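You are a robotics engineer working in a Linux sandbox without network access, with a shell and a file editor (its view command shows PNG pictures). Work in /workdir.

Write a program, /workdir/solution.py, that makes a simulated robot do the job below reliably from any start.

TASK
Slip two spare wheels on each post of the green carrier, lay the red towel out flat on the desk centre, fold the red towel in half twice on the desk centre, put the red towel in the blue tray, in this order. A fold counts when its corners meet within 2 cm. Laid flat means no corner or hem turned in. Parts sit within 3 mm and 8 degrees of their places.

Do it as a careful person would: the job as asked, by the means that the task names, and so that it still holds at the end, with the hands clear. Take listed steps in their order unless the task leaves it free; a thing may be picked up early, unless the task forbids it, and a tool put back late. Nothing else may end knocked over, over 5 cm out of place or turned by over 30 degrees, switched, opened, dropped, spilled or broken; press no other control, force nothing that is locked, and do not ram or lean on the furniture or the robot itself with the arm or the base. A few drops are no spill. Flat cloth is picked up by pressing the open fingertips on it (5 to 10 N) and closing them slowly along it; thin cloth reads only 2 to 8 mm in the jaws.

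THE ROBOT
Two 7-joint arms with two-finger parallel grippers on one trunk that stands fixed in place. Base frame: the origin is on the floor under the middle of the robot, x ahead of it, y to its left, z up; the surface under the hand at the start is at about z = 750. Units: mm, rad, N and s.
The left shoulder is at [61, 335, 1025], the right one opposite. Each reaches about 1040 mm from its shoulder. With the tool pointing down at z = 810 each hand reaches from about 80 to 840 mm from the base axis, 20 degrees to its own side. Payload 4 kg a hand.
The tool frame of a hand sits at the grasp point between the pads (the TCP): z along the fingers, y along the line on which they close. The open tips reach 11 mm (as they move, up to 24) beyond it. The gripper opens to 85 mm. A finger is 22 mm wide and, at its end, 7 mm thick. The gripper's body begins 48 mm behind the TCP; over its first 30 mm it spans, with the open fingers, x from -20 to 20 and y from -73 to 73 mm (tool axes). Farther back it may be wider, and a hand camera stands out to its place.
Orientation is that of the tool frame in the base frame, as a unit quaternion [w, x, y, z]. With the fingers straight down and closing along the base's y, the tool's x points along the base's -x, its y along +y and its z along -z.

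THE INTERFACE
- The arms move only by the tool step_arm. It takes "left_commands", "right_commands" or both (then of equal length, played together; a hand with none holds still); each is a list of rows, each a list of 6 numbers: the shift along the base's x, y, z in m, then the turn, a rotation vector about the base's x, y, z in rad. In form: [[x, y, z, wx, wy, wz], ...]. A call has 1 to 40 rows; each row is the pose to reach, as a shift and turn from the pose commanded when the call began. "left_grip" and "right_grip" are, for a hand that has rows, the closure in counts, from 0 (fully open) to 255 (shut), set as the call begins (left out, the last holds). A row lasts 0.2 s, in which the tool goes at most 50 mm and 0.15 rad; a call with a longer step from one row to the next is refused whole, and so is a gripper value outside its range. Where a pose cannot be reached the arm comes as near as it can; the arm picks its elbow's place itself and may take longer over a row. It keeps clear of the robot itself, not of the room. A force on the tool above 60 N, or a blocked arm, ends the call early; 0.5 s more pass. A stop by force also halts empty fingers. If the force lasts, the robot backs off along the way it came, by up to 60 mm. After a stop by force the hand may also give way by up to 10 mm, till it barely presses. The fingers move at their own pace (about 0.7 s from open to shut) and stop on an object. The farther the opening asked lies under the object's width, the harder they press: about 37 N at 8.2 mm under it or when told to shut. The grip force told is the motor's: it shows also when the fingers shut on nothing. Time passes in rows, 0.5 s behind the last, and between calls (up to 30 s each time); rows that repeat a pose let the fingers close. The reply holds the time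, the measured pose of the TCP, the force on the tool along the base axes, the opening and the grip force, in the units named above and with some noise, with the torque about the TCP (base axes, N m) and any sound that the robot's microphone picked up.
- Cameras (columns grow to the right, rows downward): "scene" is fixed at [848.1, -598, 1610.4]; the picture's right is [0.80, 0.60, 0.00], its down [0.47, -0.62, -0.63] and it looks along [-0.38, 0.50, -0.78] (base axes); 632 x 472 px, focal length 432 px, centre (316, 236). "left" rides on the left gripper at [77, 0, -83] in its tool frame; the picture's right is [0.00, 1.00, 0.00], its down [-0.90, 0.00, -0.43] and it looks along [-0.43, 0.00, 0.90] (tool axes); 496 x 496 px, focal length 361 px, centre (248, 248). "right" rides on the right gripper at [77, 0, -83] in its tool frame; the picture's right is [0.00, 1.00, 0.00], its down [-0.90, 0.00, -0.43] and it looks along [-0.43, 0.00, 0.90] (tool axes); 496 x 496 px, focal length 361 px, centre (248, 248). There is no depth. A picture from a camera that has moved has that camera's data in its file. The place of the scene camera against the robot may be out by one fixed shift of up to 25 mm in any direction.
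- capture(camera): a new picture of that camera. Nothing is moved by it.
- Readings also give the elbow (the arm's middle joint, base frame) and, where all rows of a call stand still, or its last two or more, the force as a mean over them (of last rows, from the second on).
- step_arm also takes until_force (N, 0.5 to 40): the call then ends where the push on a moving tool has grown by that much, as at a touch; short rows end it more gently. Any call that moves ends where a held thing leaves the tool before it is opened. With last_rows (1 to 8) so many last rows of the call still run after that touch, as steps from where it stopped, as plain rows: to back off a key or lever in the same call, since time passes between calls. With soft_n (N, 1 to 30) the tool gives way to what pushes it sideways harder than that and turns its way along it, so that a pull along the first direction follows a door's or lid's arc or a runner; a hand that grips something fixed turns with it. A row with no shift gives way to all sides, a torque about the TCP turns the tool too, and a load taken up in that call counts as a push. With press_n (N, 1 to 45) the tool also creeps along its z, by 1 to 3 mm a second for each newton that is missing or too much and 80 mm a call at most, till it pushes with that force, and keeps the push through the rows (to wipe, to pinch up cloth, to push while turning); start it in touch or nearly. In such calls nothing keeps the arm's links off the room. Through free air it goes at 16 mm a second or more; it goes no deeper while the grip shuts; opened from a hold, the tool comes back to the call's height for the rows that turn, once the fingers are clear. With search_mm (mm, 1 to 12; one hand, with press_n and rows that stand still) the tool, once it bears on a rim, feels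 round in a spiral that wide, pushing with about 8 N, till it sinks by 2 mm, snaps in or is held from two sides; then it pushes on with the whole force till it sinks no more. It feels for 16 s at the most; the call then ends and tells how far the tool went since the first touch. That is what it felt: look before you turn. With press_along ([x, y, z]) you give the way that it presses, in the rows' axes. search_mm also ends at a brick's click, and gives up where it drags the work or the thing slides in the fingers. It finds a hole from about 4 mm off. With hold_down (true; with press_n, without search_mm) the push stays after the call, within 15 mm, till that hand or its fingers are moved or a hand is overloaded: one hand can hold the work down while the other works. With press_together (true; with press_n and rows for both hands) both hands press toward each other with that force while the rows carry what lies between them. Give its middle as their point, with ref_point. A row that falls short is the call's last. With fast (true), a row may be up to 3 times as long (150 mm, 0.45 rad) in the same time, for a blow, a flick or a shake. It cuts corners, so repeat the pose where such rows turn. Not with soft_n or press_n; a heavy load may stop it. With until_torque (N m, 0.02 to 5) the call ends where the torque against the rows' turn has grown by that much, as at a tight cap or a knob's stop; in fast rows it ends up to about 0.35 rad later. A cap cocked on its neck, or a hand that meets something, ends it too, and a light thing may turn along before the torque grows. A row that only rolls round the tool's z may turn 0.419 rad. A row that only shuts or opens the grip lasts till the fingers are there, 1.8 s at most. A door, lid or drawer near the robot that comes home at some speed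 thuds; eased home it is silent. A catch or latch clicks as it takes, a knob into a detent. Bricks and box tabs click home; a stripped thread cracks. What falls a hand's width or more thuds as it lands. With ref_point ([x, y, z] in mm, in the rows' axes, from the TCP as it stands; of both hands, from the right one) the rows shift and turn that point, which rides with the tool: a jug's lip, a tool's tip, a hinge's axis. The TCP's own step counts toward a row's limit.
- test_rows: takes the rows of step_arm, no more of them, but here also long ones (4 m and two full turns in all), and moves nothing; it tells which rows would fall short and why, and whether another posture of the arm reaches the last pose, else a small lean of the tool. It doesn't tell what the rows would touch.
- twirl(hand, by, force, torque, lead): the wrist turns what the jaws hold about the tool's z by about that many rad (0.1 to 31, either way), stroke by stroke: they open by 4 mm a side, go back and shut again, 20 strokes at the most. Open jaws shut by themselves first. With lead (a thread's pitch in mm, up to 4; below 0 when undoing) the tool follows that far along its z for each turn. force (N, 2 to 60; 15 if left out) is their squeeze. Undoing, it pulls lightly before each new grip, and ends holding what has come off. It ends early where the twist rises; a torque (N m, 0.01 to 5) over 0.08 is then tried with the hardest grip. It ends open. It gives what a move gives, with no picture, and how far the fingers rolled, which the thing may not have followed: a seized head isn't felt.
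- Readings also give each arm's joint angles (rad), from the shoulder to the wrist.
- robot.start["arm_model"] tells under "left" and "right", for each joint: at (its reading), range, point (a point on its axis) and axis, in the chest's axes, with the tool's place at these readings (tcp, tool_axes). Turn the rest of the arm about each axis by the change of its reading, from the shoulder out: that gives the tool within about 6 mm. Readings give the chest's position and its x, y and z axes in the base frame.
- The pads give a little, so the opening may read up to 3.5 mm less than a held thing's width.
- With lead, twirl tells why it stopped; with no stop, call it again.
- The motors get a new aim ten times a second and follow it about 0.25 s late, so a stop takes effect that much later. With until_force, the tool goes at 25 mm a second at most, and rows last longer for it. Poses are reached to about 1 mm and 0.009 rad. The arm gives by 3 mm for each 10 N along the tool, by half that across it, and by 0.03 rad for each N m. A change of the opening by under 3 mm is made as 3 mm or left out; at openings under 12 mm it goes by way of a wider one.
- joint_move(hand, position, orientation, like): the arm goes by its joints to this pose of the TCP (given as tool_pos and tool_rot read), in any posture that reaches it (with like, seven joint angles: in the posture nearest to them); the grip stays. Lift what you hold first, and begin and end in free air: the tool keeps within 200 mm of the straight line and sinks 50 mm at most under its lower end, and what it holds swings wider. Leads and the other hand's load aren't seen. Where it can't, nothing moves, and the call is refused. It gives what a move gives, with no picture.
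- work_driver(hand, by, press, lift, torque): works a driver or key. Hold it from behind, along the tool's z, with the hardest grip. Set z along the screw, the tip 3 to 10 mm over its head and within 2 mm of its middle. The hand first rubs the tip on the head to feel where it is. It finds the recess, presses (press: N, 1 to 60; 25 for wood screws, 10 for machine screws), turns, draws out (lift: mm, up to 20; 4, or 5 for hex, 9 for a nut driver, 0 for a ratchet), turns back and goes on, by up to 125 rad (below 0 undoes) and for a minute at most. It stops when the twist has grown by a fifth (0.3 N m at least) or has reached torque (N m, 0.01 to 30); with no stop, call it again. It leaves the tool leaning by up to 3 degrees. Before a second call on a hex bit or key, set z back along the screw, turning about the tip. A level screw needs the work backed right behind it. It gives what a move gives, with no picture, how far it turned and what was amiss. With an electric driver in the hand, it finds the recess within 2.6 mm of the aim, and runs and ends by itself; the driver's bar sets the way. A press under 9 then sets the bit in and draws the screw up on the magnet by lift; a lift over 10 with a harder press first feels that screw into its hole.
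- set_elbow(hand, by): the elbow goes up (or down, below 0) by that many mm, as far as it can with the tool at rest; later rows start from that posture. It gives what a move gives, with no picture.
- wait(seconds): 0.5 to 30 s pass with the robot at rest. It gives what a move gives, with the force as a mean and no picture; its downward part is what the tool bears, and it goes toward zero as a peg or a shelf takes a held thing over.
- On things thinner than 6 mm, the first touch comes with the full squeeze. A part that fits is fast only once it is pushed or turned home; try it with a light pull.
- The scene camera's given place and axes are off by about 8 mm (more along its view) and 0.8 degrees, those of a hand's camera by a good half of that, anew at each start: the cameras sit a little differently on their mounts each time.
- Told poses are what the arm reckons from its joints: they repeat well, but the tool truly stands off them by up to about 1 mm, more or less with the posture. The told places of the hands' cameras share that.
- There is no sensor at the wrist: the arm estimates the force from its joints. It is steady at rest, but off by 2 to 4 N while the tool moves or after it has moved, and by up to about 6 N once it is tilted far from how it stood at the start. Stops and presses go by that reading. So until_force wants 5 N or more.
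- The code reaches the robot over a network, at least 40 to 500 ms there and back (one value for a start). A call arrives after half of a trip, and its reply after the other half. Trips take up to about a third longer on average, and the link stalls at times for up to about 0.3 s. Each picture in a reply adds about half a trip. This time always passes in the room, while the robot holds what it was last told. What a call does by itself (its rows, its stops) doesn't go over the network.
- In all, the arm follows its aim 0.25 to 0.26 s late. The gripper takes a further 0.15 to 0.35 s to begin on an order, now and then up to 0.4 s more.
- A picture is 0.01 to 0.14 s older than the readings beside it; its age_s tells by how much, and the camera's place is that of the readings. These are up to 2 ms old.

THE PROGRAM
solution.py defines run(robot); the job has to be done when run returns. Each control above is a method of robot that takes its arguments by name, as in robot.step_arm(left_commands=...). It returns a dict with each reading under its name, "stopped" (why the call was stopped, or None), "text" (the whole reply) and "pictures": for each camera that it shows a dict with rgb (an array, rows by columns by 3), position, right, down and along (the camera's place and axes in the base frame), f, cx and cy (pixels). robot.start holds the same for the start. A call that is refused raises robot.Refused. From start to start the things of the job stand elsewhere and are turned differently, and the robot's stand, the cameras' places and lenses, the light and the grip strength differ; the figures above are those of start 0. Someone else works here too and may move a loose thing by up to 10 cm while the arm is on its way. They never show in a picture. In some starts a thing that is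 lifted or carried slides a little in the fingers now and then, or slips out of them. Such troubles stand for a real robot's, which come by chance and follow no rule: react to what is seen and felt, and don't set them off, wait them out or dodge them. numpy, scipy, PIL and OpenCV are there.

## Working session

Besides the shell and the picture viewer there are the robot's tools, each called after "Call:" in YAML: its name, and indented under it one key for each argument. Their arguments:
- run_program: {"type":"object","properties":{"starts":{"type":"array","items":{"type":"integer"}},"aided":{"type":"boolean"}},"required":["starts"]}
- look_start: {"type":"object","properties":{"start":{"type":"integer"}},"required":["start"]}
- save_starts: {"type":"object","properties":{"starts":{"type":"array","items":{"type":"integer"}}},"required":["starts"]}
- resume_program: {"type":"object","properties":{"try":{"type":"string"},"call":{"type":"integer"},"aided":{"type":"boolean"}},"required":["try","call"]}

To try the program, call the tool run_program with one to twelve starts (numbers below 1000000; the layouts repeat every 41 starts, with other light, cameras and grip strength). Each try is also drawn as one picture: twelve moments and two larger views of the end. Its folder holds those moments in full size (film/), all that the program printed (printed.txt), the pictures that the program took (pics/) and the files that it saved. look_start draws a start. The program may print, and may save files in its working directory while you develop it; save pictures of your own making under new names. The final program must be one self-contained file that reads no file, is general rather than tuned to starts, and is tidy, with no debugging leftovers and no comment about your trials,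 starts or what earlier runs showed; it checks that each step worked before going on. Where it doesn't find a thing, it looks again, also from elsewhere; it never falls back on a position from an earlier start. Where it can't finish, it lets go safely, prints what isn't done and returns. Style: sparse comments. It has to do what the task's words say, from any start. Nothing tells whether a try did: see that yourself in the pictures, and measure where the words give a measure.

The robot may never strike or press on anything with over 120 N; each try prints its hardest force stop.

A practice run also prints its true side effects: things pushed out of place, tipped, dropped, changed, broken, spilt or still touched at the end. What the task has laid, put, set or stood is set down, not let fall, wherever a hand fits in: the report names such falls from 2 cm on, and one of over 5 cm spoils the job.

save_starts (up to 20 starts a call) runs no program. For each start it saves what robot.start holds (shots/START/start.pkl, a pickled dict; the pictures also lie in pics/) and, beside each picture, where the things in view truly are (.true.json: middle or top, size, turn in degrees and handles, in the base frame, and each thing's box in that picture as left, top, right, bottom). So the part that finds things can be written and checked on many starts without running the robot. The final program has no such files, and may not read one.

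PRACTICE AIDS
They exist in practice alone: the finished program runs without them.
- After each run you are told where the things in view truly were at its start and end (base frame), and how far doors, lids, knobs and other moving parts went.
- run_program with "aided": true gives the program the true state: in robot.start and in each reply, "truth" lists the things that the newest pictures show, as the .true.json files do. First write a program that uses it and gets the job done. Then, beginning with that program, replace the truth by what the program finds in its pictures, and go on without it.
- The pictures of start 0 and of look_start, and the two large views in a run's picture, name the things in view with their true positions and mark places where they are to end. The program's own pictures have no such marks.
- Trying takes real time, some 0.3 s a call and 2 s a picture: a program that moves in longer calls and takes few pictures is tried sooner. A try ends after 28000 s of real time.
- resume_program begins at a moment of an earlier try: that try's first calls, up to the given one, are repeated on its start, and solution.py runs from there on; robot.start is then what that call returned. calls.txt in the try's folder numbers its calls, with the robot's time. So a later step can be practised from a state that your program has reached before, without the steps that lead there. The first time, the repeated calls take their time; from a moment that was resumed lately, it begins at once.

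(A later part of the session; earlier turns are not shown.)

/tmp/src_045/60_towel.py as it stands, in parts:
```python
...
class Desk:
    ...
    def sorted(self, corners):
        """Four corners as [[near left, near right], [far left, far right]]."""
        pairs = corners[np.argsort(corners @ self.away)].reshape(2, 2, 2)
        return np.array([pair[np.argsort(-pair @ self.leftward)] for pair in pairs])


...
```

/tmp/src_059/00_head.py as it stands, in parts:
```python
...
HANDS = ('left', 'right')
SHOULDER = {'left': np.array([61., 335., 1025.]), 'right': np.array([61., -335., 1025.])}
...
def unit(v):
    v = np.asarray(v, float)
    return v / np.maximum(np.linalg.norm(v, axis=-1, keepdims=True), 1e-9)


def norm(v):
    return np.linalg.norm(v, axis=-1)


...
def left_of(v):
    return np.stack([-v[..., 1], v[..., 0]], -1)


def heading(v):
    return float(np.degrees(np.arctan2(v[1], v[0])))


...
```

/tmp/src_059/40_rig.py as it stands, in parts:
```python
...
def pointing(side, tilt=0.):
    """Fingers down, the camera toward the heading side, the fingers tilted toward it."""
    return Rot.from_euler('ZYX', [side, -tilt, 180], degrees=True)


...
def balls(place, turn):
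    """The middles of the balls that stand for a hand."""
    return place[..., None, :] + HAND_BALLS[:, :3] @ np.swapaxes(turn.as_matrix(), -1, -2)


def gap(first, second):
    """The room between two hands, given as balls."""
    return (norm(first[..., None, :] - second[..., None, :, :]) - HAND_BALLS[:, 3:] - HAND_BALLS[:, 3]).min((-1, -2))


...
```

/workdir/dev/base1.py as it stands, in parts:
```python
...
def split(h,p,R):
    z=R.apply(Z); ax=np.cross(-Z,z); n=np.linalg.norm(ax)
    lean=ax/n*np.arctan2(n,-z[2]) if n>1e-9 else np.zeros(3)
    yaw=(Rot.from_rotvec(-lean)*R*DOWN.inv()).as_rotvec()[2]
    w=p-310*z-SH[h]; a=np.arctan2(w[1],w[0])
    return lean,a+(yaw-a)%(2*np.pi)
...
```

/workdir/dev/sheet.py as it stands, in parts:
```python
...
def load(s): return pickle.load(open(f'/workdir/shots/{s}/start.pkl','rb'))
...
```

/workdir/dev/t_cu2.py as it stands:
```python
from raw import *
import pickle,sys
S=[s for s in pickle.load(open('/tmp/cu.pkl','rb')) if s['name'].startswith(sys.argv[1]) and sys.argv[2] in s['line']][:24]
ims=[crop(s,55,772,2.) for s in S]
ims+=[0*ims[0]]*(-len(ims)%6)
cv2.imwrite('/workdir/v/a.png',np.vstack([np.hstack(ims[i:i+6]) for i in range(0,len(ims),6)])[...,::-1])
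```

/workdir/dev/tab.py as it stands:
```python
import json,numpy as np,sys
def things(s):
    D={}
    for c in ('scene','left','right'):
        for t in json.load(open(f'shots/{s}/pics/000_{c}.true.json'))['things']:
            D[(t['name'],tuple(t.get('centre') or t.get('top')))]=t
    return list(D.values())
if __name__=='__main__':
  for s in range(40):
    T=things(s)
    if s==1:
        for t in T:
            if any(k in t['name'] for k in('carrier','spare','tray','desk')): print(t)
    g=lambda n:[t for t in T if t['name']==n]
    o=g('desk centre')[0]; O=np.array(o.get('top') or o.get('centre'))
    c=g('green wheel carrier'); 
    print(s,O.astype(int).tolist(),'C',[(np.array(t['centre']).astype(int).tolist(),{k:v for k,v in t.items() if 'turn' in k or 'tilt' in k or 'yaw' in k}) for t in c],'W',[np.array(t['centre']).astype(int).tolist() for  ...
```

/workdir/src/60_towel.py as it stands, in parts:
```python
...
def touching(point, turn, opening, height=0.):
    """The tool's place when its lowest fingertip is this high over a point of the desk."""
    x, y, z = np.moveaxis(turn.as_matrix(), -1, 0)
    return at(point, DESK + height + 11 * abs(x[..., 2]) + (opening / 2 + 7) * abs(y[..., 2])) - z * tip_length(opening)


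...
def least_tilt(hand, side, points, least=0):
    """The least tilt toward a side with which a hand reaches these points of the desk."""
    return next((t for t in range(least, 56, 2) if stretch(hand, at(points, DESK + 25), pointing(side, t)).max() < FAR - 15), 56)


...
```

```bash
cd /workdir; for r in 049 050; do sed -n '/def stow/,/def in_tray/p' $(ls -d runs/${r}_* | head -1)/solution.py; done; for r in 051 052 053 054; do echo $r; tail -n 14 runs/${r}_start20/printed.txt | cut -c1-200; done
```

```text
    def stow(self, towel):
        """Take all layers beside the four corners, draw the towel into the tray with the rest trailing, and smooth the pinch out."""
        near, far, along, aside = self.frame(towel)
        self.find_tray()
        rig, hand, (tray, lengthwise) = self.rig, self.bearer, self.desk.tray
        point = far[(far @ aside).argmax()] - P['a'] * along - P['b'] * aside
        if not self.pinch({hand: (point, reaching(hand, at(point, 760), pointing(heading(along)))[1])}, 76, 13.5):
            return False
        spin, offset = heading(lengthwise) - heading(aside if self.crosswise else along), point - np.mean([near, far], (0, 1))
        offset, turn = norm(offset) * toward(heading(offset) + spin), pointing(heading(along) + spin)
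        for origin, pace, steps in ((point, 25, ((15, 60), (58, 116), (97, 250))), (tray + offset, 25, ((160, 250),)),
                                    (tray + offset, 15, ((160, 194), (136, 151), (78, 107), (39, 58), (10, 50), (0, 40)))):
            if not self.carry({hand: [(at(origin - back * unit(offset), DESK + z), turn) for back, z in steps]}, pace):
                break
        else:
            rig.shift({hand: -24 * UP}, pace=6, until_force=8)
            rig.stay([hand], hold=4, **SMOOTH)
            LOG('pressed', self.tips(hand), rig.opening(hand))
            for width in range(28, 77, 12):
                rig.stay([hand], hold=2, grip=width, **SMOOTH)
        self.let_go([hand], 76)
        return True

    def in_tray(self):
    def stow(self, towel):
        """Take all layers beside the four corners, draw the towel into the tray with the rest trailing, and smooth the pinch out."""
        near, far, along, aside = self.frame(towel)
        self.find_tray()
        rig, hand, (tray, lengthwise) = self.rig, self.bearer, self.desk.tray
        point = far[(far @ aside).argmax()] - P['a'] * along - P['b'] * aside
        if not self.pinch({hand: (point, reaching(hand, at(point, 760), pointing(heading(along)))[1])}, P['w'], 13.5):
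            return False
        spin, offset = heading(lengthwise) - heading(aside if self.crosswise else along), point - np.mean([near, far], (0, 1))
        offset, turn = norm(offset) * toward(heading(offset) + spin), pointing(heading(along) + spin)
        rolled = leaning(toward(heading(aside) + spin), P['roll']) * turn
        for origin, pace, steps in ((point, 25, ((15, 60), (58, 116), (97, 250))), (tray + offset, 25, ((160, 250),)),
                                    (tray + offset, 15, ((160, 194), (136, 151), (78, 107), (39, 58), (10, 50), (0, 34), (0, 30)))):
            if not self.carry({hand: [(at(origin - back * unit(offset), DESK + z), rolled if z > 30 else turn) for back, z in steps]}, pace):
                break
        else:
            rig.shift({hand: -14 * UP}, pace=6, until_force=8)
            rig.stay([hand], hold=4, **SMOOTH)
            LOG('pressed', self.tips(hand), rig.opening(hand))
            for width in range(P['w'] - 48, P['w'] + 1, 12):
                rig.stay([hand], hold=2, grip=width, **SMOOTH)
        self.let_go([hand], P['w'])
        return True

    def in_tray(self):
051
END 669.3
052
start MAX 16 [[0, 0], [0, 7], [-4, -9]] z [3, 9, 19, 25] 786.0 235.3
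hang [[685, 88, 858], [689, 110, 906], [694, 106, 883], [691, 95, 872]] 986.0
(25, 76, 12, 0, 95, 20) jaw 14.4 MAX 16 [[8, -5], [6, 1], [2, -14]] z [3, 8, 19, 25] 789.0 284.7
hang [[685, 118, 863], [685, 137, 911], [691, 133, 889], [690, 124, 881]] 987.0
(25, 76, 12, 0, 95, 20) jaw 14.4 MAX 14 [[3, 1], [0, 7], [-3, -7]] z [3, 9, 19, 25] 792.0 334.1
hang [[673, 122, 851], [679, 144, 898], [683, 138, 877], [680, 129, 869]] 986.0
(25, 76, 12, 0, 95, 20) jaw 13.6 MAX 14 [[6, -5], [4, 0], [1, -14]] z [3, 8, 19, 25] 789.0 384.6
053
Traceback (most recent call last):
  File "solution.py", line 1537, in run
    O(rig, self, 'start', along, aside)
    ~^^^^^^^^^^^^^^^^^^^^^^^^^^^^^^^^^^
  File "solution.py", line 1527, in O
    print(tag, 'MAX %.0f' % norm(C[:, None, :2] - C[:, :2]).max(), np.round(R[1:]).astype(int).tolist(), 'z', (C[O.k, 2] - 750).astype(int).tolist(), t['top_z'], t['middle'], rig.state['clock'])
                                                                                                                                                                  ~^^^^^^^^^^
KeyError: 'middle'
054
start MAX 16 [[0, 0], [0, 7], [-4, -9]] z [3, 9, 19, 25] 786.0 235.3
True True
{} MAX 17 [[11, -7], [9, -1], [7, -16]] z [7, 12, 23, 29] 790.0 300.1
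True True
{'release': 52} MAX 21 [[13, -15], [10, -6], [8, -19]] z [7, 12, 23, 29] 791.0 356.7
```

```bash
cd /workdir; python - <<'E'
import re,ast,glob,numpy as np
num=lambda l:[float(x) for x in re.findall(r'-?\d+\.?\d*',l)]
I=lambda a:str(np.round(a).astype(int).tolist()).replace(', ',',')
for run in ('043','044','045','048','049','051'):
  for d in sorted(glob.glob(f'runs/{run}_start*')):
    try: L=open(d+'/log.txt').read().split('\n')
    except: continue
    last=None;prev=None
    for l in L:
        if l.startswith('  look'):
            t=ast.literal_eval(l[l.index('['):])
            if t: last=np.array(t[0][0],float)
        elif l.startswith('pinched'): jaw=num(l)
        elif l.startswith('second_fold True') or l.startswith('stow True'):
            v=num(l); Q=np.reshape(v[:8],(4,2)); a=Q[2]-Q[0]; a/=np.linalg.norm(a); A=np.array([a,[-a[1],a[0]]])
            if l[1]=='e': o=np.argsort(last[:,2]); prev=(last[o,:2]-last[o[0],:2])@A.T
            elif prev is not None:
                R=(last[o,:2]-last[o[0],:2])@A.T; M=lambda R:np.linalg.norm(R[:,None]-R,axis=2).max()
                print(d[5:],'%.0f'%M(prev),I(prev[1:]),'-> %.0f'%M(R),I(R[1:]),'jaw',jaw[0],'z',I(last[o,2]-750)); prev=None
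E
```

```text
043_start0 27 [[3,12],[10,13],[-6,-8]] -> 22 [[6,10],[13,9],[5,-11]] jaw 14.8 z [7,10,14,31]
043_start10 16 [[-5,14],[1,5],[-9,-2]] -> 15 [[-1,7],[7,-5],[2,-8]] jaw 14.4 z [7,13,17,27]
043_start10 17 [[4,12],[6,14],[3,-3]] -> 23 [[19,5],[21,10],[19,-7]] jaw 18.9 z [7,17,24,45]
043_start11 21 [[-2,10],[5,5],[0,-11]] -> 25 [[3,2],[12,-6],[10,-22]] jaw 16.0 z [7,12,15,43]
043_start12 24 [[-4,11],[5,12],[-5,-10]] -> 23 [[11,7],[14,10],[8,-12]] jaw 16.5 z [8,23,37,60]
043_start12 18 [[-2,12],[4,13],[-1,-5]] -> 24 [[5,-6],[11,-3],[9,-22]] jaw 18.5 z [9,11,18,39]
043_start14 12 [[-4,10],[2,2],[-5,-2]] -> 17 [[0,12],[7,3],[9,-2]] jaw 18.0 z [7,9,14,32]
043_start15 20 [[0,12],[5,10],[-8,-5]] -> 26 [[4,21],[11,23],[2,4]] jaw 15.2 z [7,16,35,54]
043_start15 19 [[-5,11],[-2,10],[-7,-8]] -> 26 [[12,-6],[17,-7],[11,-24]] jaw 16.1 z [8,10,20,32]
043_start16 23 [[-5,10],[5,8],[-4,-13]] -> 15 [[-5,12],[7,14],[-2,5]] jaw 16.4 z [7,10,25,68]
043_start16 18 [[-2,10],[3,9],[0,-8]] -> 24 [[1,1],[11,-3],[5,-23]] jaw 16.0 z [8,14,20,25]
043_start17 21 [[5,10],[10,10],[-1,-7]] -> 22 [[14,6],[19,13],[8,-3]] jaw 19.1 z [7,14,21,62]
043_start17 17 [[-6,16],[-2,10],[-14,6]] -> 13 [[2,9],[12,5],[8,2]] jaw 16.8 z [7,14,32,48]
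043_start7 18 [[-3,12],[1,14],[-12,1]] -> 22 [[-1,10],[6,9],[3,-12]] jaw 16.8 z [7,13,18,30]
043_start7 17 [[0,12],[3,12],[-1,-4]] -> 26 [[-1,9],[5,3],[6,-16]] jaw 15.7 z [7,13,17,26]
043_start9 13 [[-7,9],[-3,9],[-5,-4]] -> 13 [[4,2],[9,4],[11,-7]] jaw 14.8 z [7,13,23,31]
043_start9 12 [[-7,10],[-3,7],[-9,-1]] -> 15 [[7,4],[15,0],[9,-10]] jaw 17.1 z [7,12,18,31]
045_start19 18 [[-11,14],[-2,7],[-14,4]] -> 29 [[-19,22],[-1,20],[-17,21]] jaw 17.5 z [7,7,28,35]
045_start19 16 [[-1,11],[5,10],[1,-5]] -> 16 [[-1,3],[4,5],[0,-11]] jaw 15.8 z [7,13,23,26]
045_start20 15 [[-4,12],[2,13],[-1,-2]] -> 8 [[-4,4],[4,4],[-1,-1]] jaw 16.8 z [7,12,17,27]
045_start20 15 [[-2,5],[5,5],[0,-9]] -> 16 [[-1,7],[6,12],[2,-4]] jaw 18.4 z [7,12,19,27]
045_start21 15 [[-5,12],[2,15],[0,0]] -> 19 [[-12,15],[-4,19],[-6,4]] jaw 18.9 z [7,13,18,25]
045_start22 16 [[-9,13],[-1,11],[-7,1]] -> 24 [[-15,19],[-3,16],[-11,6]] jaw 15.6 z [7,14,19,28]
045_start22 17 [[-3,10],[5,5],[1,-7]] -> 21 [[-5,7],[6,3],[1,-13]] jaw 16.8 z [7,14,18,28]
045_start23 32 [[-2,10],[8,4],[-1,-22]] -> 71 [[7,71],[16,68],[16,52]] jaw 18.0 z [7,7,9,23]
045_start24 17 [[3,11],[6,13],[-2,-1]] -> 12 [[4,5],[10,7],[3,4]] jaw 16.5 z [7,14,20,27]
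045_start24 16 [[-1,8],[6,10],[2,-5]] -> 11 [[5,-2],[11,-1],[8,-5]] jaw 20.1 z [7,12,17,26]
045_start25 19 [[-3,10],[7,5],[0,-9]] -> 23 [[7,4],[21,-1],[16,-16]] jaw 16.0 z [7,15,17,26]
045_start25 16 [[-7,14],[-2,15],[-9,6]] -> 22 [[-15,16],[-6,14],[-11,4]] jaw 16.0 z [7,14,19,27]
045_start27 13 [[-3,11],[1,10],[-1,-2]] -> 19 [[-5,6],[1,3],[2,-12]] jaw 18.4 z [7,15,20,26]
045_start27 16 [[1,10],[6,9],[3,-6]] -> 15 [[0,5],[6,7],[3,-8]] jaw 18.0 z [7,13,19,23]
045_start28 18 [[-3,10],[0,11],[-7,-6]] -> 20 [[-3,5],[1,8],[-4,-11]] jaw 18.0 z [7,14,21,24]
045_start29 19 [[-4,11],[3,11],[-3,-7]] -> 17 [[-6,7],[2,7],[-1,-9]] jaw 17.3 z [7,16,21,27]
048_start26 25 [[-8,8],[-2,13],[-14,-8]] -> 72 [[70,-9],[72,-6],[60,-26]] jaw 14.4 z [7,7,12,14]
051_start10 15 [[4,1],[3,11],[-2,-3]] -> 16 [[-3,5],[-2,7],[-5,-9]] jaw 18.3 z [7,14,20,26]
051_start12 14 [[-2,-3],[5,9],[1,2]] -> 14 [[-8,1],[6,3],[-3,1]] jaw 18.2 z [7,15,21,31]
051_start13 25 [[-1,5],[2,25],[-9,13]] -> 26 [[-2,9],[4,26],[-7,18]] jaw 16.4 z [12,10,7,23]
051_start14 12 [[-3,2],[2,7],[-3,-4]] -> 8 [[-5,6],[-1,8],[-2,2]] jaw 20.4 z [9,11,17,29]
051_start15 16 [[1,0],[6,4],[4,-12]] -> 23 [[2,-7],[6,-2],[8,-21]] jaw 17.2 z [9,13,20,21]
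051_start16 18 [[0,2],[2,18],[0,0]] -> 18 [[0,2],[4,18],[3,2]] jaw 17.6 z [10,18,10,57]
051_start17 18 [[1,-1],[4,16],[-3,0]] -> 83 [[56,4],[64,24],[78,29]] jaw 13.9 z [7,14,7,50]
051_start17 17 [[1,0],[1,11],[-4,-5]] -> 30 [[-3,-2],[-6,16],[2,-13]] jaw 19.5 z [7,13,19,27]
051_start18 15 [[1,-2],[1,6],[-4,-8]] -> 24 [[-16,-12],[-15,-2],[-20,-14]] jaw 14.8 z [21,17,27,38]
051_start18 25 [[3,2],[2,25],[-5,12]] -> 25 [[12,2],[12,21],[8,9]] jaw 20.4 z [7,13,9,23]
051_start19 16 [[-5,1],[-4,0],[-8,-13]] -> 22 [[-14,5],[-13,5],[-20,-8]] jaw 15.5 z [7,13,20,28]
051_start19 14 [[-2,0],[1,7],[-3,-6]] -> 18 [[-7,-1],[-3,-1],[-6,-17]] jaw 16.5 z [7,17,23,26]
051_start20 16 [[0,0],[0,7],[-4,-9]] -> 17 [[-2,10],[-2,15],[-14,3]] jaw 15.6 z [7,12,17,26]
051_start9 10 [[-4,-5],[4,-4],[0,-10]] -> 76 [[47,57],[53,55],[55,45]] jaw 14.1 z [7,7,12,19]
051_start9 14 [[-6,-5],[3,-7],[-2,-13]] -> 15 [[-4,-5],[1,-9],[-5,-14]] jaw 16.3 z [7,14,21,26]
```

```bash
cd /workdir; sed -n '/def stow/,/def in_tray/p' runs/045_start19/solution.py; grep -h "^P = " runs/045_start19/solution.py; grep -n -B12 -A6 "verdict: not reached" runs/060_start68/log.txt | cut -c1-220 | head -60;  grep -n -B12 -A3 "verdict: not reached" runs/060_start75/log.txt | cut -c1-220 | head -30; grep -l "other arm" runs/04[59]_*/log.txt runs/05[156]_*/log.txt
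```

```text
    def stow(self, towel):
        """Take all layers beside the four corners, draw the towel into the tray with the rest trailing, and smooth the pinch out."""
        near, far, along, aside = self.frame(towel)
        self.find_tray()
        rig, hand, (tray, lengthwise) = self.rig, self.bearer, self.desk.tray
        point = far[(far @ aside).argmax()] - P['a'] * along - P['b'] * aside
        if not self.pinch({hand: (point, reaching(hand, at(point, 760), pointing(heading(along)))[1])}, 76, (65, 54, 43, 32, 21, 0), least=13.5):
            return False
        axes = np.array([lengthwise, OUTWARD[hand] * left_of(lengthwise)])
        offset = np.array([along, aside]) @ (point - np.mean([near, far], (0, 1))) @ axes
        for origin, pace, steps in ((point, 25, ((15, 60), (58, 116), (97, 250))), (tray + offset, 25, ((160, 250),)),
                                    (tray + offset, 15, ((160, 194), (136, 151), (78, 107), (39, 58), (10, 50), (0, 40)))):
            if not self.carry({hand: [(at(origin - back * unit(offset), DESK + z), pointing(heading(lengthwise))) for back, z in steps]}, pace):
                break
        else:
            rig.shift({hand: -24 * UP}, pace=6, until_force=8)
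            rig.stay([hand], hold=4, **SMOOTH)
            LOG('pressed', self.tips(hand), rig.opening(hand))
            for width in range(28, 77, 12):
                rig.stay([hand], hold=2, grip=width, **SMOOTH)
        self.let_go([hand], 76)
        return True

    def in_tray(self):
P = {}
66-  look right 162.5 [([[741.0, 185.0, 753.0], [761.0, -89.0, 755.0], [634.0, -90.0, 865.0], [617.0, 179.0, 865.0]], 0.52, 883.0)]
67-fold1 seen [742.43 184.86 761.99 -86.82]
68-room 167.82
69-room 170.64
70-joints left [-0.96  0.13 -0.65  1.66  0.09  1.21 -0.04]
71-joints right [ 1.04  0.53  0.51  0.99  0.    1.33 -0.64]
72-  look right 173.6 [([[757.0, 186.0, 753.0], [763.0, -88.0, 753.0], [767.0, -76.0, 769.0], [753.0, 194.0, 762.0]], 0.53, 770.0)]
73-first_fold True [569.57 183.17 587.12 -95.5  754.9  193.1  769.68 -85.35] [185.59 182.85] [279.22 278.84]
74-shape 10 [182.85 185.59 278.84 279.22] 7.15 52444.0
75-frame [1.   0.05] [-0.05  1.  ]
76-  SHORT 181.7 ['left hand out of reach, approached as far as the arm can: row 15 (row 15: the arm would meet the other arm; short by 7.0 mm and 0.01 rad)']
77-  SHORT 183.2 ['right hand out of reach, approached as far as the arm can: row 1 (row 1: the arm would meet the other arm; short by 15.0 mm and 0.0 rad)']
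78:verdict: not reached {'right': ([-10.94,   8.21,  91.72]), 'left': ([-9.7 , 32.95, 76.64])}
79-room -8.37
80-second_fold False
81-joints left [-0.24  0.08  0.16  1.68 -0.02  1.2   0.06]
82-joints right [ 0.57  0.78 -0.94  0.75  0.8   1.22 -0.3 ]
83-  look right 192.8 [([[757.0, 186.0, 753.0], [763.0, -88.0, 753.0], [767.0, -76.0, 769.0], [753.0, 194.0, 762.0]], 0.53, 770.0)]
84-tray (([646.7, 380.1]), ([-1.  ,  0.04])) desk 0.07 [714.12  58.38 750.  ]
--
128-  look right 305.9 [([[748.0, 190.0, 753.0], [769.0, -84.0, 754.0], [638.0, -88.0, 865.0], [623.0, 184.0, 863.0]], 0.52, 882.0)]
129-fold1 seen [749.93 189.01 769.62 -81.99]
130-room 171.77
131-room 174.80
132-joints left [-0.59  0.09 -0.21  1.67  0.02  1.21  0.03]
133-joints right [ 0.75  0.54 -0.08  0.93  0.36  1.37 -0.83]
134-  look right 315.6 [([[767.0, 191.0, 753.0], [772.0, -84.0, 753.0], [776.0, -71.0, 770.0], [764.0, 200.0, 764.0]], 0.52, 770.0)]
135-first_fold True [581.11 191.43 596.81 -88.06 765.95 199.43 780.21 -83.14] [185.01 183.46] [279.93 282.93]
136-shape 10 [183.46 185.01 279.93 282.93] 9.27 52609.0
137-frame [1.   0.04] [-0.04  1.  ]
138-  SHORT 322.8 ['left hand out of reach, approached as far as the arm can: row 24 (row 24: the arm would meet the other arm; short by 5.0 mm and 0.0 rad)']
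139-  SHORT 323.7 ['left hand out of reach, approached as far as the arm can: row 1 (row 1: the arm would meet the other arm; short by 13.0 mm and 0.0 rad)']
140:verdict: not reached {'left': ([-19.9 ,  33.45,  86.52]), 'right': ([ 0.05,  0.74, 64.02])}
141-room -7.23
142-second_fold False
143-joints left [-0.47  0.09 -0.09  1.67 -0.    1.21  0.04]
144-joints right [ 0.57  0.78 -0.96  0.75  0.82  1.23 -0.31]
145-  look right 333.9 [([[767.0, 191.0, 753.0], [772.0, -84.0, 753.0], [776.0, -71.0, 770.0], [764.0, 200.0, 764.0]], 0.52, 770.0)]
146-tray (([646.66, 380.72]), ([-1.  ,  0.03])) desk 0.07 [714.12  59.12 750.  ]
71-  look right 164.9 [([[649.0, -38.0, 863.0], [613.0, 228.0, 863.0], [737.0, 251.0, 756.0], [785.0, -18.0, 753.0]], 0.55, 879.0)]
72-fold1 seen [742.91 251.21 787.72 -16.02]
73-room 173.37
74-room 178.80
75-joints left [-0.58  0.1  -0.2   1.66  0.02  1.22  0.03]
76-joints right [ 1.2   0.7   0.87  0.82 -0.27  1.4  -0.59]
77-  look right 174.3 [([[799.0, -4.0, 772.0], [756.0, 261.0, 765.0], [754.0, 253.0, 753.0], [796.0, -16.0, 753.0]], 0.52, 772.0)]
78-first_fold True [563.94 233.47 614.56 -42.62 759.68 262.8  807.73 -12.99] [197.92 195.44] [280.69 279.94]
79-shape 10 [195.44 197.92 279.94 280.69] 8.38 55387.0
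80-frame [0.99 0.15] [-0.15  0.99]
81-  SHORT 178.8 ['left hand out of reach, approached as far as the arm can: row 14 (row 14: the arm would meet the other arm; short by 34.0 mm and 0.05 rad)']
82-  SHORT 180.2 ['left hand out of reach, approached as far as the arm can: row 4 (row 4: the arm would meet the other arm; short by 17.0 mm and 0.01 rad)']
83:verdict: not reached {'left': ([-33.38,  46.5 ,  61.42]), 'right': ([-4.52,  6.47, 47.42])}
84-room -6.76
85-second_fold False
86-joints left [-0.47  0.09 -0.09  1.68  0.    1.2   0.04]
runs/045_start22/log.txt
runs/045_start25/log.txt
runs/045_start27/log.txt
runs/049_start34/log.txt
runs/049_start36/log.txt
runs/049_start37/log.txt
runs/049_start38/log.txt
runs/051_start10/log.txt
runs/051_start12/log.txt
runs/051_start16/log.txt
runs/051_start17/log.txt
runs/051_start18/log.txt
runs/055_start41/log.txt
runs/055_start42/log.txt
runs/055_start44/log.txt
runs/056_start54/log.txt
runs/056_start56/log.txt
runs/056_start57/log.txt
runs/056_start58/log.txt
runs/056_start59/log.txt
runs/056_start63/log.txt
```

```bash
cd /workdir; for f in runs/04[59]_*/log.txt runs/051_*/log.txt; do awk -v F=$f '/^(first_fold|second_fold|stow|tray|choose|matched|pinched|fold2 seen)/{p=$1" "$2} /other arm/{print F, "after", p, $2, $3, $NF=="" ? "" : $(NF-4)}' $f; done | cut -c1-120 | head -40; sed -n '/def second_fold/,/def stow/p' runs/049_start34/solution.py | head -20; grep -E "^(first_fold|joints|  SHORT|verdict: not|pinch )" runs/060_start68/log.txt | tail -22 | cut -c1-200
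```

```text
runs/045_start22/log.txt after tray (([562.52, 285.7 ['right 19.0
runs/045_start25/log.txt after tray (([606.75, 387.9 ['right 22.0
runs/045_start27/log.txt after tray (([645.31, 256.6 ['right 24.0
runs/049_start34/log.txt after tray (([654.64, 405.1 ['right 39.0
runs/049_start36/log.txt after tray (([547.55, 400.8 ['right 31.0
runs/049_start37/log.txt after tray (([599.02, 358.1 ['right 30.0
runs/049_start38/log.txt after first_fold True 577.4 ['left 9.0
runs/049_start38/log.txt after first_fold True 578.1 ['left 14.0
runs/051_start10/log.txt after tray (([642.52, 436.3 ['right 21.0
runs/051_start10/log.txt after first_fold True 798.4 ['left 35.0
runs/051_start10/log.txt after first_fold True 800.1 ['left 17.0
runs/051_start12/log.txt after tray (([552.01, 487.9 ['right 22.0
runs/051_start12/log.txt after choose [(1.95), 724.7 ['left 7.0
runs/051_start12/log.txt after choose [(1.95), 726.3 ['left 14.0
runs/051_start16/log.txt after tray (([649.99, 338.8 ['right 21.0
runs/051_start17/log.txt after first_fold True 346.1 ['left 11.0
runs/051_start17/log.txt after fold2 seen 730.1 ['left 13.0
runs/051_start18/log.txt after tray (([601.6 330.5 ['right 19.0
    def second_fold(self, towel):
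        """Take one end, with one hand behind the other if there is room, and lay it on the other end."""
        near, far, along, aside = self.frame(towel)
        (source, target), backward, side = np.argsort(far @ aside), unit(near - far), heading(along)
        length = norm(far[0] - far[1])
        tilts = {hand: least_tilt(hand, side, np.array([far[source] - 96 * aside, far[target]]) - 13 * along, 16) for hand in HANDS}
        outer, inner = sorted(HANDS, key=lambda hand: (tilts[hand], norm(self.middle - SHOULDER[hand][:2])))
        backs = {outer: P['back']} if self.crosswise else {outer: 13, inner: 158}
        turns = {outer: pointing(side, tilts[outer]), inner: pointing(side, tilts[outer] + 17)}
        starts = {hand: far[source] + back * backward[source] + 19 * aside for hand, back in backs.items()}
        if not self.pinch({hand: (starts[hand], turns[hand]) for hand in backs}, 56, 5.5, 6, aside):
            return False
        corner = far[target] - 8 * aside
        for stage in ((.1, 10), (.3, 44), (.5, 60), (.7, 50)), ((.85, 28), (.95, 10)), ((1, 0),):
            ends = {hand: corner + (back - P['fore']) * backward[target] - P['over'] * aside for hand, back in backs.items()}
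            self.carry({hand: [(at(starts[hand] + part * (ends[hand] - starts[hand]), DESK + 36 + z * (length - 100) / 180),
                                leaning(aside, 16 * (1 - part)) * turns[hand]) for part, z in stage] for hand in backs}, 20)
            LOG('fold2 guess', corner)
            corner = self.corner_seen(self.rig.look(outer), corner, along + aside, DESK + 11)
            LOG('fold2 seen', corner, {h: self.tips(h) for h in HANDS})
joints left [-0.65  0.1  -0.29  1.66  0.03  1.21  0.01]
joints right [ 0.54  0.68 -0.59  0.79  0.75  1.47 -0.95]
pinch {'left': (([704.64, 153.36]), ([705.77, 151.8 , 753.8 ]), 5.6), 'right': (([743.26, -90.14]), ([745.13, -87.84, 756.74]), 4.3)}
joints left [-0.49  0.09 -0.1   1.67 -0.01  1.21  0.04]
joints right [ 0.57  0.68 -0.52  0.78  0.69  1.46 -0.92]
pinch {'left': (([540.91, 182.49]), ([542.9 , 181.93, 753.5 ]), 4.9), 'right': (([538.9, -65.3]), ([541.97, -64.07, 752.9 ]), 4.3)}
joints left [-0.6   0.1  -0.23  1.67  0.02  1.21  0.02]
joints right [ 0.84  0.52 -0.01  0.95  0.33  1.37 -0.86]
first_fold True [570.06 211.48 563.99 -68.17 755.53 205.58 747.96 -75.75] [185.57 184.12] [279.71 281.43]
pinch {'left': (([735.66, -56.23]), ([739.77, -54.  , 761.31]), 7.9), 'right': (([590.78, -50.25]), ([595.99, -48.39, 762.89]), 12.1)}
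joints left [ 0.82  0.41  1.71  1.7   2.64 -1.35 -2.55]
joints anew left [-0.6   0.09 -0.23  1.67  0.02  1.2   0.02]
joints right [ 0.99  0.67  0.24  0.72  0.2   1.44 -0.82]
joints left [-0.6   0.1  -0.23  1.67  0.02  1.21  0.02]
joints right [ 1.02  1.12  0.38  0.74  0.31  0.92 -1.14]
joints left [-0.6   0.1  -0.23  1.67  0.02  1.21  0.02]
joints right [ 0.81  0.65 -0.16  0.78  0.13  1.09 -0.05]
pinch {'left': (([591.01, 129.14]), ([625.47, 126.41, 758.65]), 15.7)}
joints left [-0.49  0.2  -0.48  1.72  0.14  0.81 -0.11]
joints right [-0.09  0.09  0.34  1.68 -0.04  1.21  0.09]
joints left [-0.5   0.69 -0.43  1.49  0.3   0.59  0.02]
joints right [-0.09  0.09  0.34  1.68 -0.04  1.21  0.08]
```

```bash
cd /workdir; cat dev/load.py; cat > dev/t_gap.py <<'E'
from load import *
import re,glob
num=lambda l:[float(x) for x in re.findall(r'-?\d+\.?\d*',l)]
R=[]
for f in sorted(glob.glob('/workdir/runs/0[456][0159]_start*/log.txt')):
    if f.split('/')[-2][:3] not in('045','049','051','060'): continue
    L=open(f).read().split('\n')
    for i,l in enumerate(L):
        if l.startswith('first_fold True'):
            nxt=[x for x in L[i+1:i+12]]
            e=next((k for k,x in enumerate(nxt) if re.match('pinch |verdict: not|tray|choose',x)),None)
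            if e is None or not re.match('pinch |verdict: not',nxt[e]): continue
            bad=any('other arm' in x for x in nxt[:e])
            Q=np.reshape(num(l)[:8],(2,2,2)); near,far=Q
            if norm(far-near).mean()>250 or norm(far[0]-far[1])>330: continue
            along=unit((far-near).mean(0)); aside=left_of(along); side=heading(along); source,target=1,0; backward=unit(near-far)
            tilts = {hand: least_tilt(hand, side, np.array([far[source] - 96 * aside, far[target]]) - 13 * along, 16) for hand in HANDS}
            outer, inner = sorted(HANDS, key=lambda hand: (tilts[hand], norm(Q.mean((0,1)) - SHOULDER[hand][:2])))
            t=tilts[outer]; g=[]
            for b,x in((158,17),(168,17),(158,24)):
                g.append(round(gap(*[balls(touching(far[source]+bb*backward[source]+19*aside,pointing(side,tt),56,110),pointing(side,tt)) for bb,tt in((13,t),(b,t+x))])))
            R.append((t,f.split('/')[-2],outer,tilts,far[source].round(),round(side),g,'BAD' if bad else ''))
for r in sorted(R,key=lambda r:r[0]): print(*r)
E
cd dev; python t_gap.py | tail -60
```

```text
import json,glob,cv2,numpy as np,sys,os,time
np.set_printoptions(precision=2,suppress=True,linewidth=200)
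def lib(*parts):
    ns={}
    for f in sorted(glob.glob('/workdir/src/*.py')):
        exec(compile(open(f).read(),f,'exec'),ns)
    return ns
globals().update({k:v for k,v in lib().items() if not k.startswith('__')})
def pic(f):
    d=json.load(open(f[:-4]+'.json')); d['rgb']=cv2.imread(f)[...,::-1]; return d
def pics(run,cam): return sorted(glob.glob(f'/workdir/runs/{run}/pics/*_{cam}.png'))
sys.path.insert(0,'/workdir/dev')
from tab import things
def tile(ims,cols,out='/workdir/v/a.png',sc=1.):
    ims=[cv2.resize(i,None,fx=sc,fy=sc,interpolation=cv2.INTER_AREA if sc<1 else cv2.INTER_CUBIC) for i in ims]
    ims=[np.dstack([i]*3) if i.ndim==2 else i for i in ims]
    H=max(i.shape[0] for i in ims); W=max(i.shape[1] for i in ims)
    ims=[cv2.copyMakeBorder(np.ascontiguousarray(i),0,H-i.shape[0],0,W-i.shape[1],0) for i in ims]
    while len(ims)%cols: ims.append(ims[0]*0)
    cv2.imwrite(out,np.vstack([np.hstack(ims[i:i+cols]) for i in range(0,len(ims),cols)])[...,::-1])
def toolpose(v):
    place,axes=v.told
    M=np.array([[0,1,0],[-.903,0,-.43],[-.43,0,.903]]).T
    R=Rot.from_matrix(axes@np.linalg.inv(M)); return place-R.apply(LENS_AT),R
def hview(f,e=np.zeros(6),w=85):
    v=View(pic(f),e); v.hide_fingers(*toolpose(v),w); return v
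def drawtowel(v,t,truth=None,half=260,extra=()):
    im=t.plan.warp(v,v.rgb,753).copy(); P=lambda p:tuple(np.round(t.plan.cells(p)).astype(int))
    im[(t.plan.warp(v,v.clear,753)==0)]//=2
    if not t.found: return im
    cv2.polylines(im,[np.round(t.plan.cells(t.outline)).astype(np.int32)],True,(0,160,255),1)
    im[t.stripes>0]=(im[t.stripes>0]*[.6,1,1]).astype(np.uint8)
    for k in t.tips(): cv2.circle(im,P(k.point),int(2+10*k.score),(0,200,0),1)
    if truth is not None:
        for c in truth: cv2.circle(im,P(np.array(c)),4,(0,0,255),-1)
    for a,b,c in extra: cv2.line(im,P(a),P(b),c,2)
    c=np.round(t.plan.cells(t.middle)); im=cv2.getRectSubPix(im,(2*half,2*half),(float(c[0]),float(c[1])))
    return np.ascontiguousarray(im.transpose(1,0,2)[::-1,::-1])
20 051_start20 right {'left': 56, 'right': 20} [ 692. -181.] 0 [19, 28, 34] 
20 051_start9 right {'left': 56, 'right': 20} [ 684. -197.] -5 [19, 28, 34] 
20 060_start70 right {'left': 56, 'right': 20} [ 709. -180.] 1 [19, 28, 34] 
22 045_start23 right {'left': 56, 'right': 22} [ 699. -184.] -2 [16, 25, 31] 
22 051_start14 right {'left': 56, 'right': 22} [ 690. -174.] -4 [16, 25, 31] 
22 051_start14 right {'left': 56, 'right': 22} [ 692. -156.] -1 [16, 25, 31] 
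22 060_start72 right {'left': 56, 'right': 22} [ 688. -188.] -2 [16, 25, 31] 
24 051_start19 right {'left': 56, 'right': 24} [ 699. -138.] 0 [14, 22, 29] 
24 060_start71 right {'left': 56, 'right': 24} [ 708. -170.] -1 [14, 22, 29] 
24 060_start71 right {'left': 56, 'right': 24} [ 706. -143.] 2 [14, 22, 29] 
24 060_start74 right {'left': 56, 'right': 24} [ 716. -176.] 0 [14, 22, 29] 
24 060_start77 left {'left': 24, 'right': 56} [695. -48.] -5 [14, 22, 29] 
26 045_start24 right {'left': 56, 'right': 26} [ 785. -214.] 4 [11, 20, 27] 
26 051_start12 left {'left': 26, 'right': 54} [695. -40.] 0 [11, 20, 27] 
26 051_start15 left {'left': 26, 'right': 54} [693. -45.] -1 [11, 20, 27] 
26 051_start16 left {'left': 26, 'right': 56} [743.  -1.] -3 [11, 20, 27] 
26 060_start73 right {'left': 56, 'right': 26} [ 703. -165.] -2 [11, 20, 27] 
26 060_start74 right {'left': 56, 'right': 26} [ 697. -169.] -4 [11, 20, 27] 
26 060_start78 right {'left': 54, 'right': 26} [ 691. -141.] -1 [11, 20, 27] 
28 045_start24 right {'left': 56, 'right': 28} [ 759. -235.] -2 [9, 18, 25] 
28 045_start25 left {'left': 28, 'right': 56} [695. -69.] -5 [9, 18, 25] 
28 049_start32 right {'left': 56, 'right': 28} [ 690. -166.] -4 [9, 18, 25] 
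28 051_start16 left {'left': 28, 'right': 56} [752.   7.] -2 [9, 18, 25] 
28 051_start19 right {'left': 44, 'right': 28} [ 687. -130.] -2 [9, 18, 25] 
30 049_start37 right {'left': 56, 'right': 30} [ 700. -144.] -2 [6, 15, 22] 
30 051_start13 right {'left': 56, 'right': 30} [ 777. -146.] 5 [6, 15, 22] 
30 051_start15 left {'left': 30, 'right': 46} [693. -69.] -2 [6, 15, 22] 
30 060_start78 right {'left': 56, 'right': 30} [ 704. -137.] -1 [6, 15, 22] 
32 045_start19 right {'left': 54, 'right': 32} [ 703. -135.] -1 [4, 13, 20] 
32 045_start19 right {'left': 50, 'right': 32} [ 699. -134.] -2 [4, 13, 20] 
32 045_start25 left {'left': 32, 'right': 54} [701. -68.] -1 [4, 13, 20] 
32 049_start34 left {'left': 32, 'right': 56} [764. -11.] -2 [4, 13, 20] 
32 060_start73 right {'left': 50, 'right': 32} [ 697. -161.] -7 [4, 13, 20] 
32 060_start77 left {'left': 32, 'right': 56} [713. -39.] 2 [4, 13, 20] 
34 049_start36 left {'left': 34, 'right': 48} [708. -45.] 4 [2, 11, 18] 
34 051_start11 left {'left': 34, 'right': 56} [744. -30.] 0 [2, 11, 18] 
36 045_start22 left {'left': 36, 'right': 46} [703. -80.] 0 [0, 9, 16] 
36 051_start13 right {'left': 56, 'right': 36} [ 750. -135.] 1 [0, 9, 16] 
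36 051_start18 left {'left': 36, 'right': 50} [725. -38.] 3 [0, 9, 16] 
36 060_start66 left {'left': 36, 'right': 48} [707. -71.] 1 [0, 9, 16] 
38 049_start37 right {'left': 40, 'right': 38} [ 686. -140.] -7 [-2, 7, 15] 
38 049_start38 right {'left': 56, 'right': 38} [ 748. -149.] 0 [-2, 7, 15] 
40 045_start27 left {'left': 40, 'right': 56} [756. -77.] -6 [-4, 3, 11] 
40 060_start75 left {'left': 40, 'right': 56} [780. -27.] -2 [-4, 3, 11] 
40 060_start76 left {'left': 40, 'right': 44} [ 701. -113.] -4 [-4, 3, 11] 
40 060_start76 right {'left': 42, 'right': 40} [ 696. -126.] -4 [-4, 3, 11] 
42 045_start22 left {'left': 42, 'right': 42} [713. -80.] 2 [-7, -2, 7] 
42 049_start33 right {'left': 50, 'right': 42} [ 712. -147.] -6 [-7, -2, 7] 
42 051_start10 left {'left': 42, 'right': 56} [747. -62.] -1 [-6, -2, 7] 
44 049_start38 right {'left': 56, 'right': 44} [ 758. -149.] -2 [-11, -6, 3] 
44 060_start68 left {'left': 44, 'right': 56} [748. -76.] -2 [-11, -6, 3] 
44 060_start75 left {'left': 44, 'right': 56} [778. -20.] 2 [-11, -6, 3] 
46 051_start17 right {'left': 56, 'right': 46} [ 747. -101.] 0 [-16, -11, -2] BAD
46 051_start17 right {'left': 56, 'right': 46} [ 777. -112.] 1 [-16, -11, -2] 
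52 060_start68 right {'left': 56, 'right': 52} [770. -85.] 3 [-29, -24, -14] BAD
56 045_start27 left {'left': 56, 'right': 56} [764. -83.] 0 [-38, -32, -22] 
56 049_start38 left {'left': 56, 'right': 56} [ 752. -117.] -4 [-38, -32, -22] BAD
56 051_start10 left {'left': 56, 'right': 56} [770. -80.] 2 [-38, -32, -22] BAD
56 060_start68 left {'left': 56, 'right': 56} [780. -83.] 2 [-38, -32, -22] BAD
56 060_start75 left {'left': 56, 'right': 56} [808. -13.] 9 [-38, -32, -22] BAD
```

```bash
cd /workdir/dev; cat raw.py t_cu.py; python t_cu2.py 051 tray; python - <<'E'
import pickle
S=pickle.load(open('/tmp/cu.pkl','rb'))
import collections
print(collections.Counter((s['name'][:3],s['line'].split()[1]) for s in S)); print(S[0].keys())
E
```

```text
"raw pictures (with camera data and truth) taken right before log lines of a kind"
from load import *
import re,ast
num=lambda l:[float(x) for x in re.findall(r'-?\d+\.?\d*',l)]
def shots(d,kind):
    d='/workdir/runs/'+d; F=sorted((f for f in glob.glob(d+'/pics/*.png') if not f.split('/')[-1].startswith('000')),key=lambda f:int(f.split('/')[-1].split('_')[0]))
    caps=[float(l.split()[1]) for l in open(d+'/calls.txt') if 'capture' in l]; out=[]; err={'left':np.zeros(6),'right':np.zeros(6)}; o=A=None
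    if len(caps)!=len(F): return []
    for l in open(d+'/log.txt'):
        if l.startswith('  look'):
            t=ast.literal_eval(l[l.index('['):]); C=np.array(t[0][0],float) if t else None; clock=float(l.split()[2]); cam=l.split()[1]
        if l.startswith('calibrated'): v=num(l); err['right']=np.r_[v[1:4],np.radians(v[4:7])]
        if l.startswith('tray') and 'desk' in l: hd=num(l[l.index('desk'):])[0]; A=A if A is not None else np.array([toward(hd),toward(hd+90)])
        if l.startswith('frame'): A=unit(np.reshape(num(l),(2,2)))
        if l.startswith('matched'):
            err['left']=np.array(num(l)[3:9])
            if C is not None: P=C[:,:2]@A.T; k=np.argsort(P[:,0]); n,f=k[:2],k[2:]; f=f[np.argsort(-P[f,1])]; n=n[np.argsort(-P[n,1])]; o=[f[0],n[0],n[1],f[1]]
        if re.match(kind,l) and C is not None:
            f=F[np.argmin(abs(np.array(caps)-clock))]
            out.append(dict(clock=clock,C=C[o] if o else C,A=A,line=l,file=f,err=err[cam].copy(),name=d.split('/')[-1].replace('_start','/')))
    return out
def crop(s,half=60,level=772,sc=2.,centre=None):
    v=View(pic(s['file']),s['err']); c=s['C'][:,:2].mean(0)-(half-35)*s['A'].sum(0) if centre is None else centre
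    g=(np.arange(2*half*sc)/sc-half); pts=c-g[:,None,None]*s['A'][0]-g[None,:,None]*s['A'][1]
    im=cv2.remap(v.rgb,v.project(at(pts,level)).astype(np.float32),None,cv2.INTER_CUBIC)
    for q,col in zip(s['C'],((0,0,255),(0,255,0),(255,255,0),(0,0,0))):
        q=v.on_level(v.project(q),level)[:2]; cv2.circle(im,tuple(np.round((half-((q-c)@s['A'].T)[::-1])*sc).astype(int).tolist()),2,col,-1)
    cv2.putText(im,'%s %d'%(s['name'],s['clock']),(3,12),0,.4,(0,0,255),1)
    return im
from raw import *
import sys,pickle
S=[]
for d in sorted(glob.glob('/workdir/runs/05[156]_start*')):
    S+=shots(d.split('/')[-1],'closeup')
pickle.dump(S,open('/tmp/cu.pkl','wb'))
print(len(S), sum('tray' in s['line'] for s in S))
Counter({('051', 'tray'): 32, ('055', 'desk'): 18, ('051', 'desk'): 17, ('056', 'desk'): 13, ('056', 'tray'): 13, ('055', 'tray'): 2})
dict_keys(['clock', 'C', 'A', 'line', 'file', 'err', 'name'])
```

View /workdir/v/a.png

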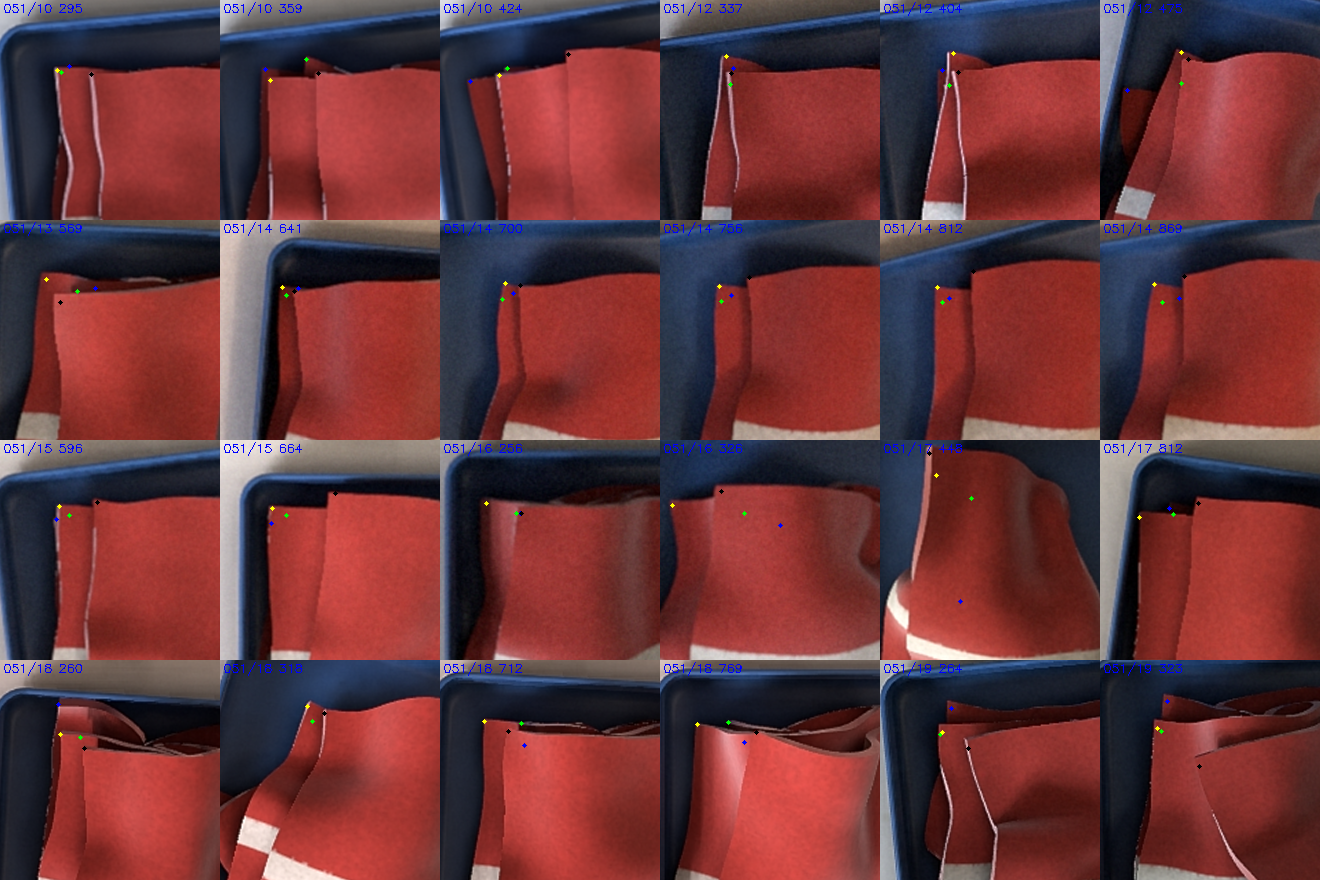

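```bash
cd /workdir/dev; sed -i 's/05\[156\]_start\*/0[56][0156]_start*/' t_cu.py; python t_cu.py; cat > t_seen.py <<'E'
from raw import *
for d in sorted(glob.glob('/workdir/runs/060_start*')):
    seen=[]
    for l in open(d+'/log.txt'):
        if l.startswith('  look'):
            t=ast.literal_eval(l[l.index('['):]); C=np.array(t[0][0],float) if t else None; cam=l.split()[1]
        if l.startswith('frame'): A=unit(np.reshape(num(l),(2,2))); seen=[]
        if l.startswith('fold2 seen'): seen.append(num(l[10:])[:2]); c=cam
        if l.startswith('second_fold True'):
            C=C[np.argsort(C[:,2])]; print(d[-2:],c,'seen - bottom',((np.array(seen)-C[0,:2])@A.T).round().tolist(),'others',((C[1:,:2]-C[0,:2])@A.T).round().tolist())
E
python t_seen.py
```

```text
129 64
66 left seen - bottom [[-10.0, 14.0], [-9.0, 12.0], [-7.0, 11.0]] others [[-3.0, 10.0], [5.0, 6.0], [-8.0, 1.0]]
68 left seen - bottom [[-9.0, 6.0], [-7.0, 7.0], [-4.0, 9.0]] others [[-3.0, 11.0], [4.0, 12.0], [-6.0, -4.0]]
69 right seen - bottom [[-5.0, 4.0], [-3.0, 3.0], [-2.0, 2.0]] others [[-1.0, 4.0], [9.0, 14.0], [5.0, -2.0]]
70 right seen - bottom [[-4.0, -7.0], [-4.0, -4.0], [-3.0, 3.0]] others [[-2.0, 7.0], [8.0, 7.0], [4.0, -7.0]]
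70 right seen - bottom [[-2.0, 5.0], [-1.0, 5.0], [-1.0, 6.0]] others [[3.0, 7.0], [15.0, 7.0], [12.0, -8.0]]
71 right seen - bottom [[-5.0, -5.0], [-4.0, -4.0], [-3.0, 3.0]] others [[-5.0, 7.0], [3.0, 6.0], [-1.0, -11.0]]
71 right seen - bottom [[-8.0, 1.0], [-4.0, 2.0], [-2.0, 9.0]] others [[0.0, 7.0], [6.0, 8.0], [5.0, -7.0]]
72 right seen - bottom [[-11.0, 2.0], [-8.0, 3.0], [-6.0, 9.0]] others [[-3.0, 10.0], [1.0, 12.0], [-6.0, 1.0]]
72 right seen - bottom [[-6.0, 10.0], [-5.0, 7.0], [-3.0, 7.0]] others [[10.0, 13.0], [-1.0, 7.0], [7.0, 0.0]]
73 right seen - bottom [[-11.0, 6.0], [-9.0, 6.0], [-9.0, 6.0]] others [[-4.0, 12.0], [-1.0, 14.0], [-10.0, 6.0]]
74 right seen - bottom [[-10.0, 6.0], [-7.0, 6.0], [-2.0, 10.0]] others [[0.0, 11.0], [3.0, 14.0], [-5.0, 3.0]]
74 right seen - bottom [[-2.0, 0.0], [-2.0, 1.0], [-1.0, 6.0]] others [[3.0, 7.0], [9.0, 5.0], [1.0, -14.0]]
75 left seen - bottom [[7.0, 18.0], [7.0, 18.0], [7.0, 18.0]] others [[13.0, 23.0], [3.0, 7.0], [12.0, 7.0]]
75 left seen - bottom [[1.0, 5.0], [1.0, 5.0], [4.0, 6.0]] others [[2.0, 8.0], [11.0, 4.0], [3.0, -3.0]]
76 left seen - bottom [[-0.0, 1.0], [-1.0, 2.0], [-1.0, 9.0]] others [[3.0, 10.0], [9.0, 10.0], [7.0, -8.0]]
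77 left seen - bottom [[4.0, 11.0], [2.0, 11.0], [-1.0, 15.0]] others [[-2.0, 13.0], [8.0, 18.0], [-5.0, 7.0]]
77 left seen - bottom [[-1.0, -11.0], [-2.0, -2.0], [-1.0, 11.0]] others [[-1.0, 9.0], [4.0, 11.0], [3.0, -7.0]]
78 right seen - bottom [[-13.0, 5.0], [-9.0, 6.0], [-6.0, 8.0]] others [[-3.0, 11.0], [1.0, 12.0], [-9.0, 2.0]]
78 right seen - bottom [[-2.0, 9.0], [-1.0, 8.0], [-2.0, 11.0]] others [[3.0, 10.0], [10.0, 16.0], [8.0, 0.0]]
```

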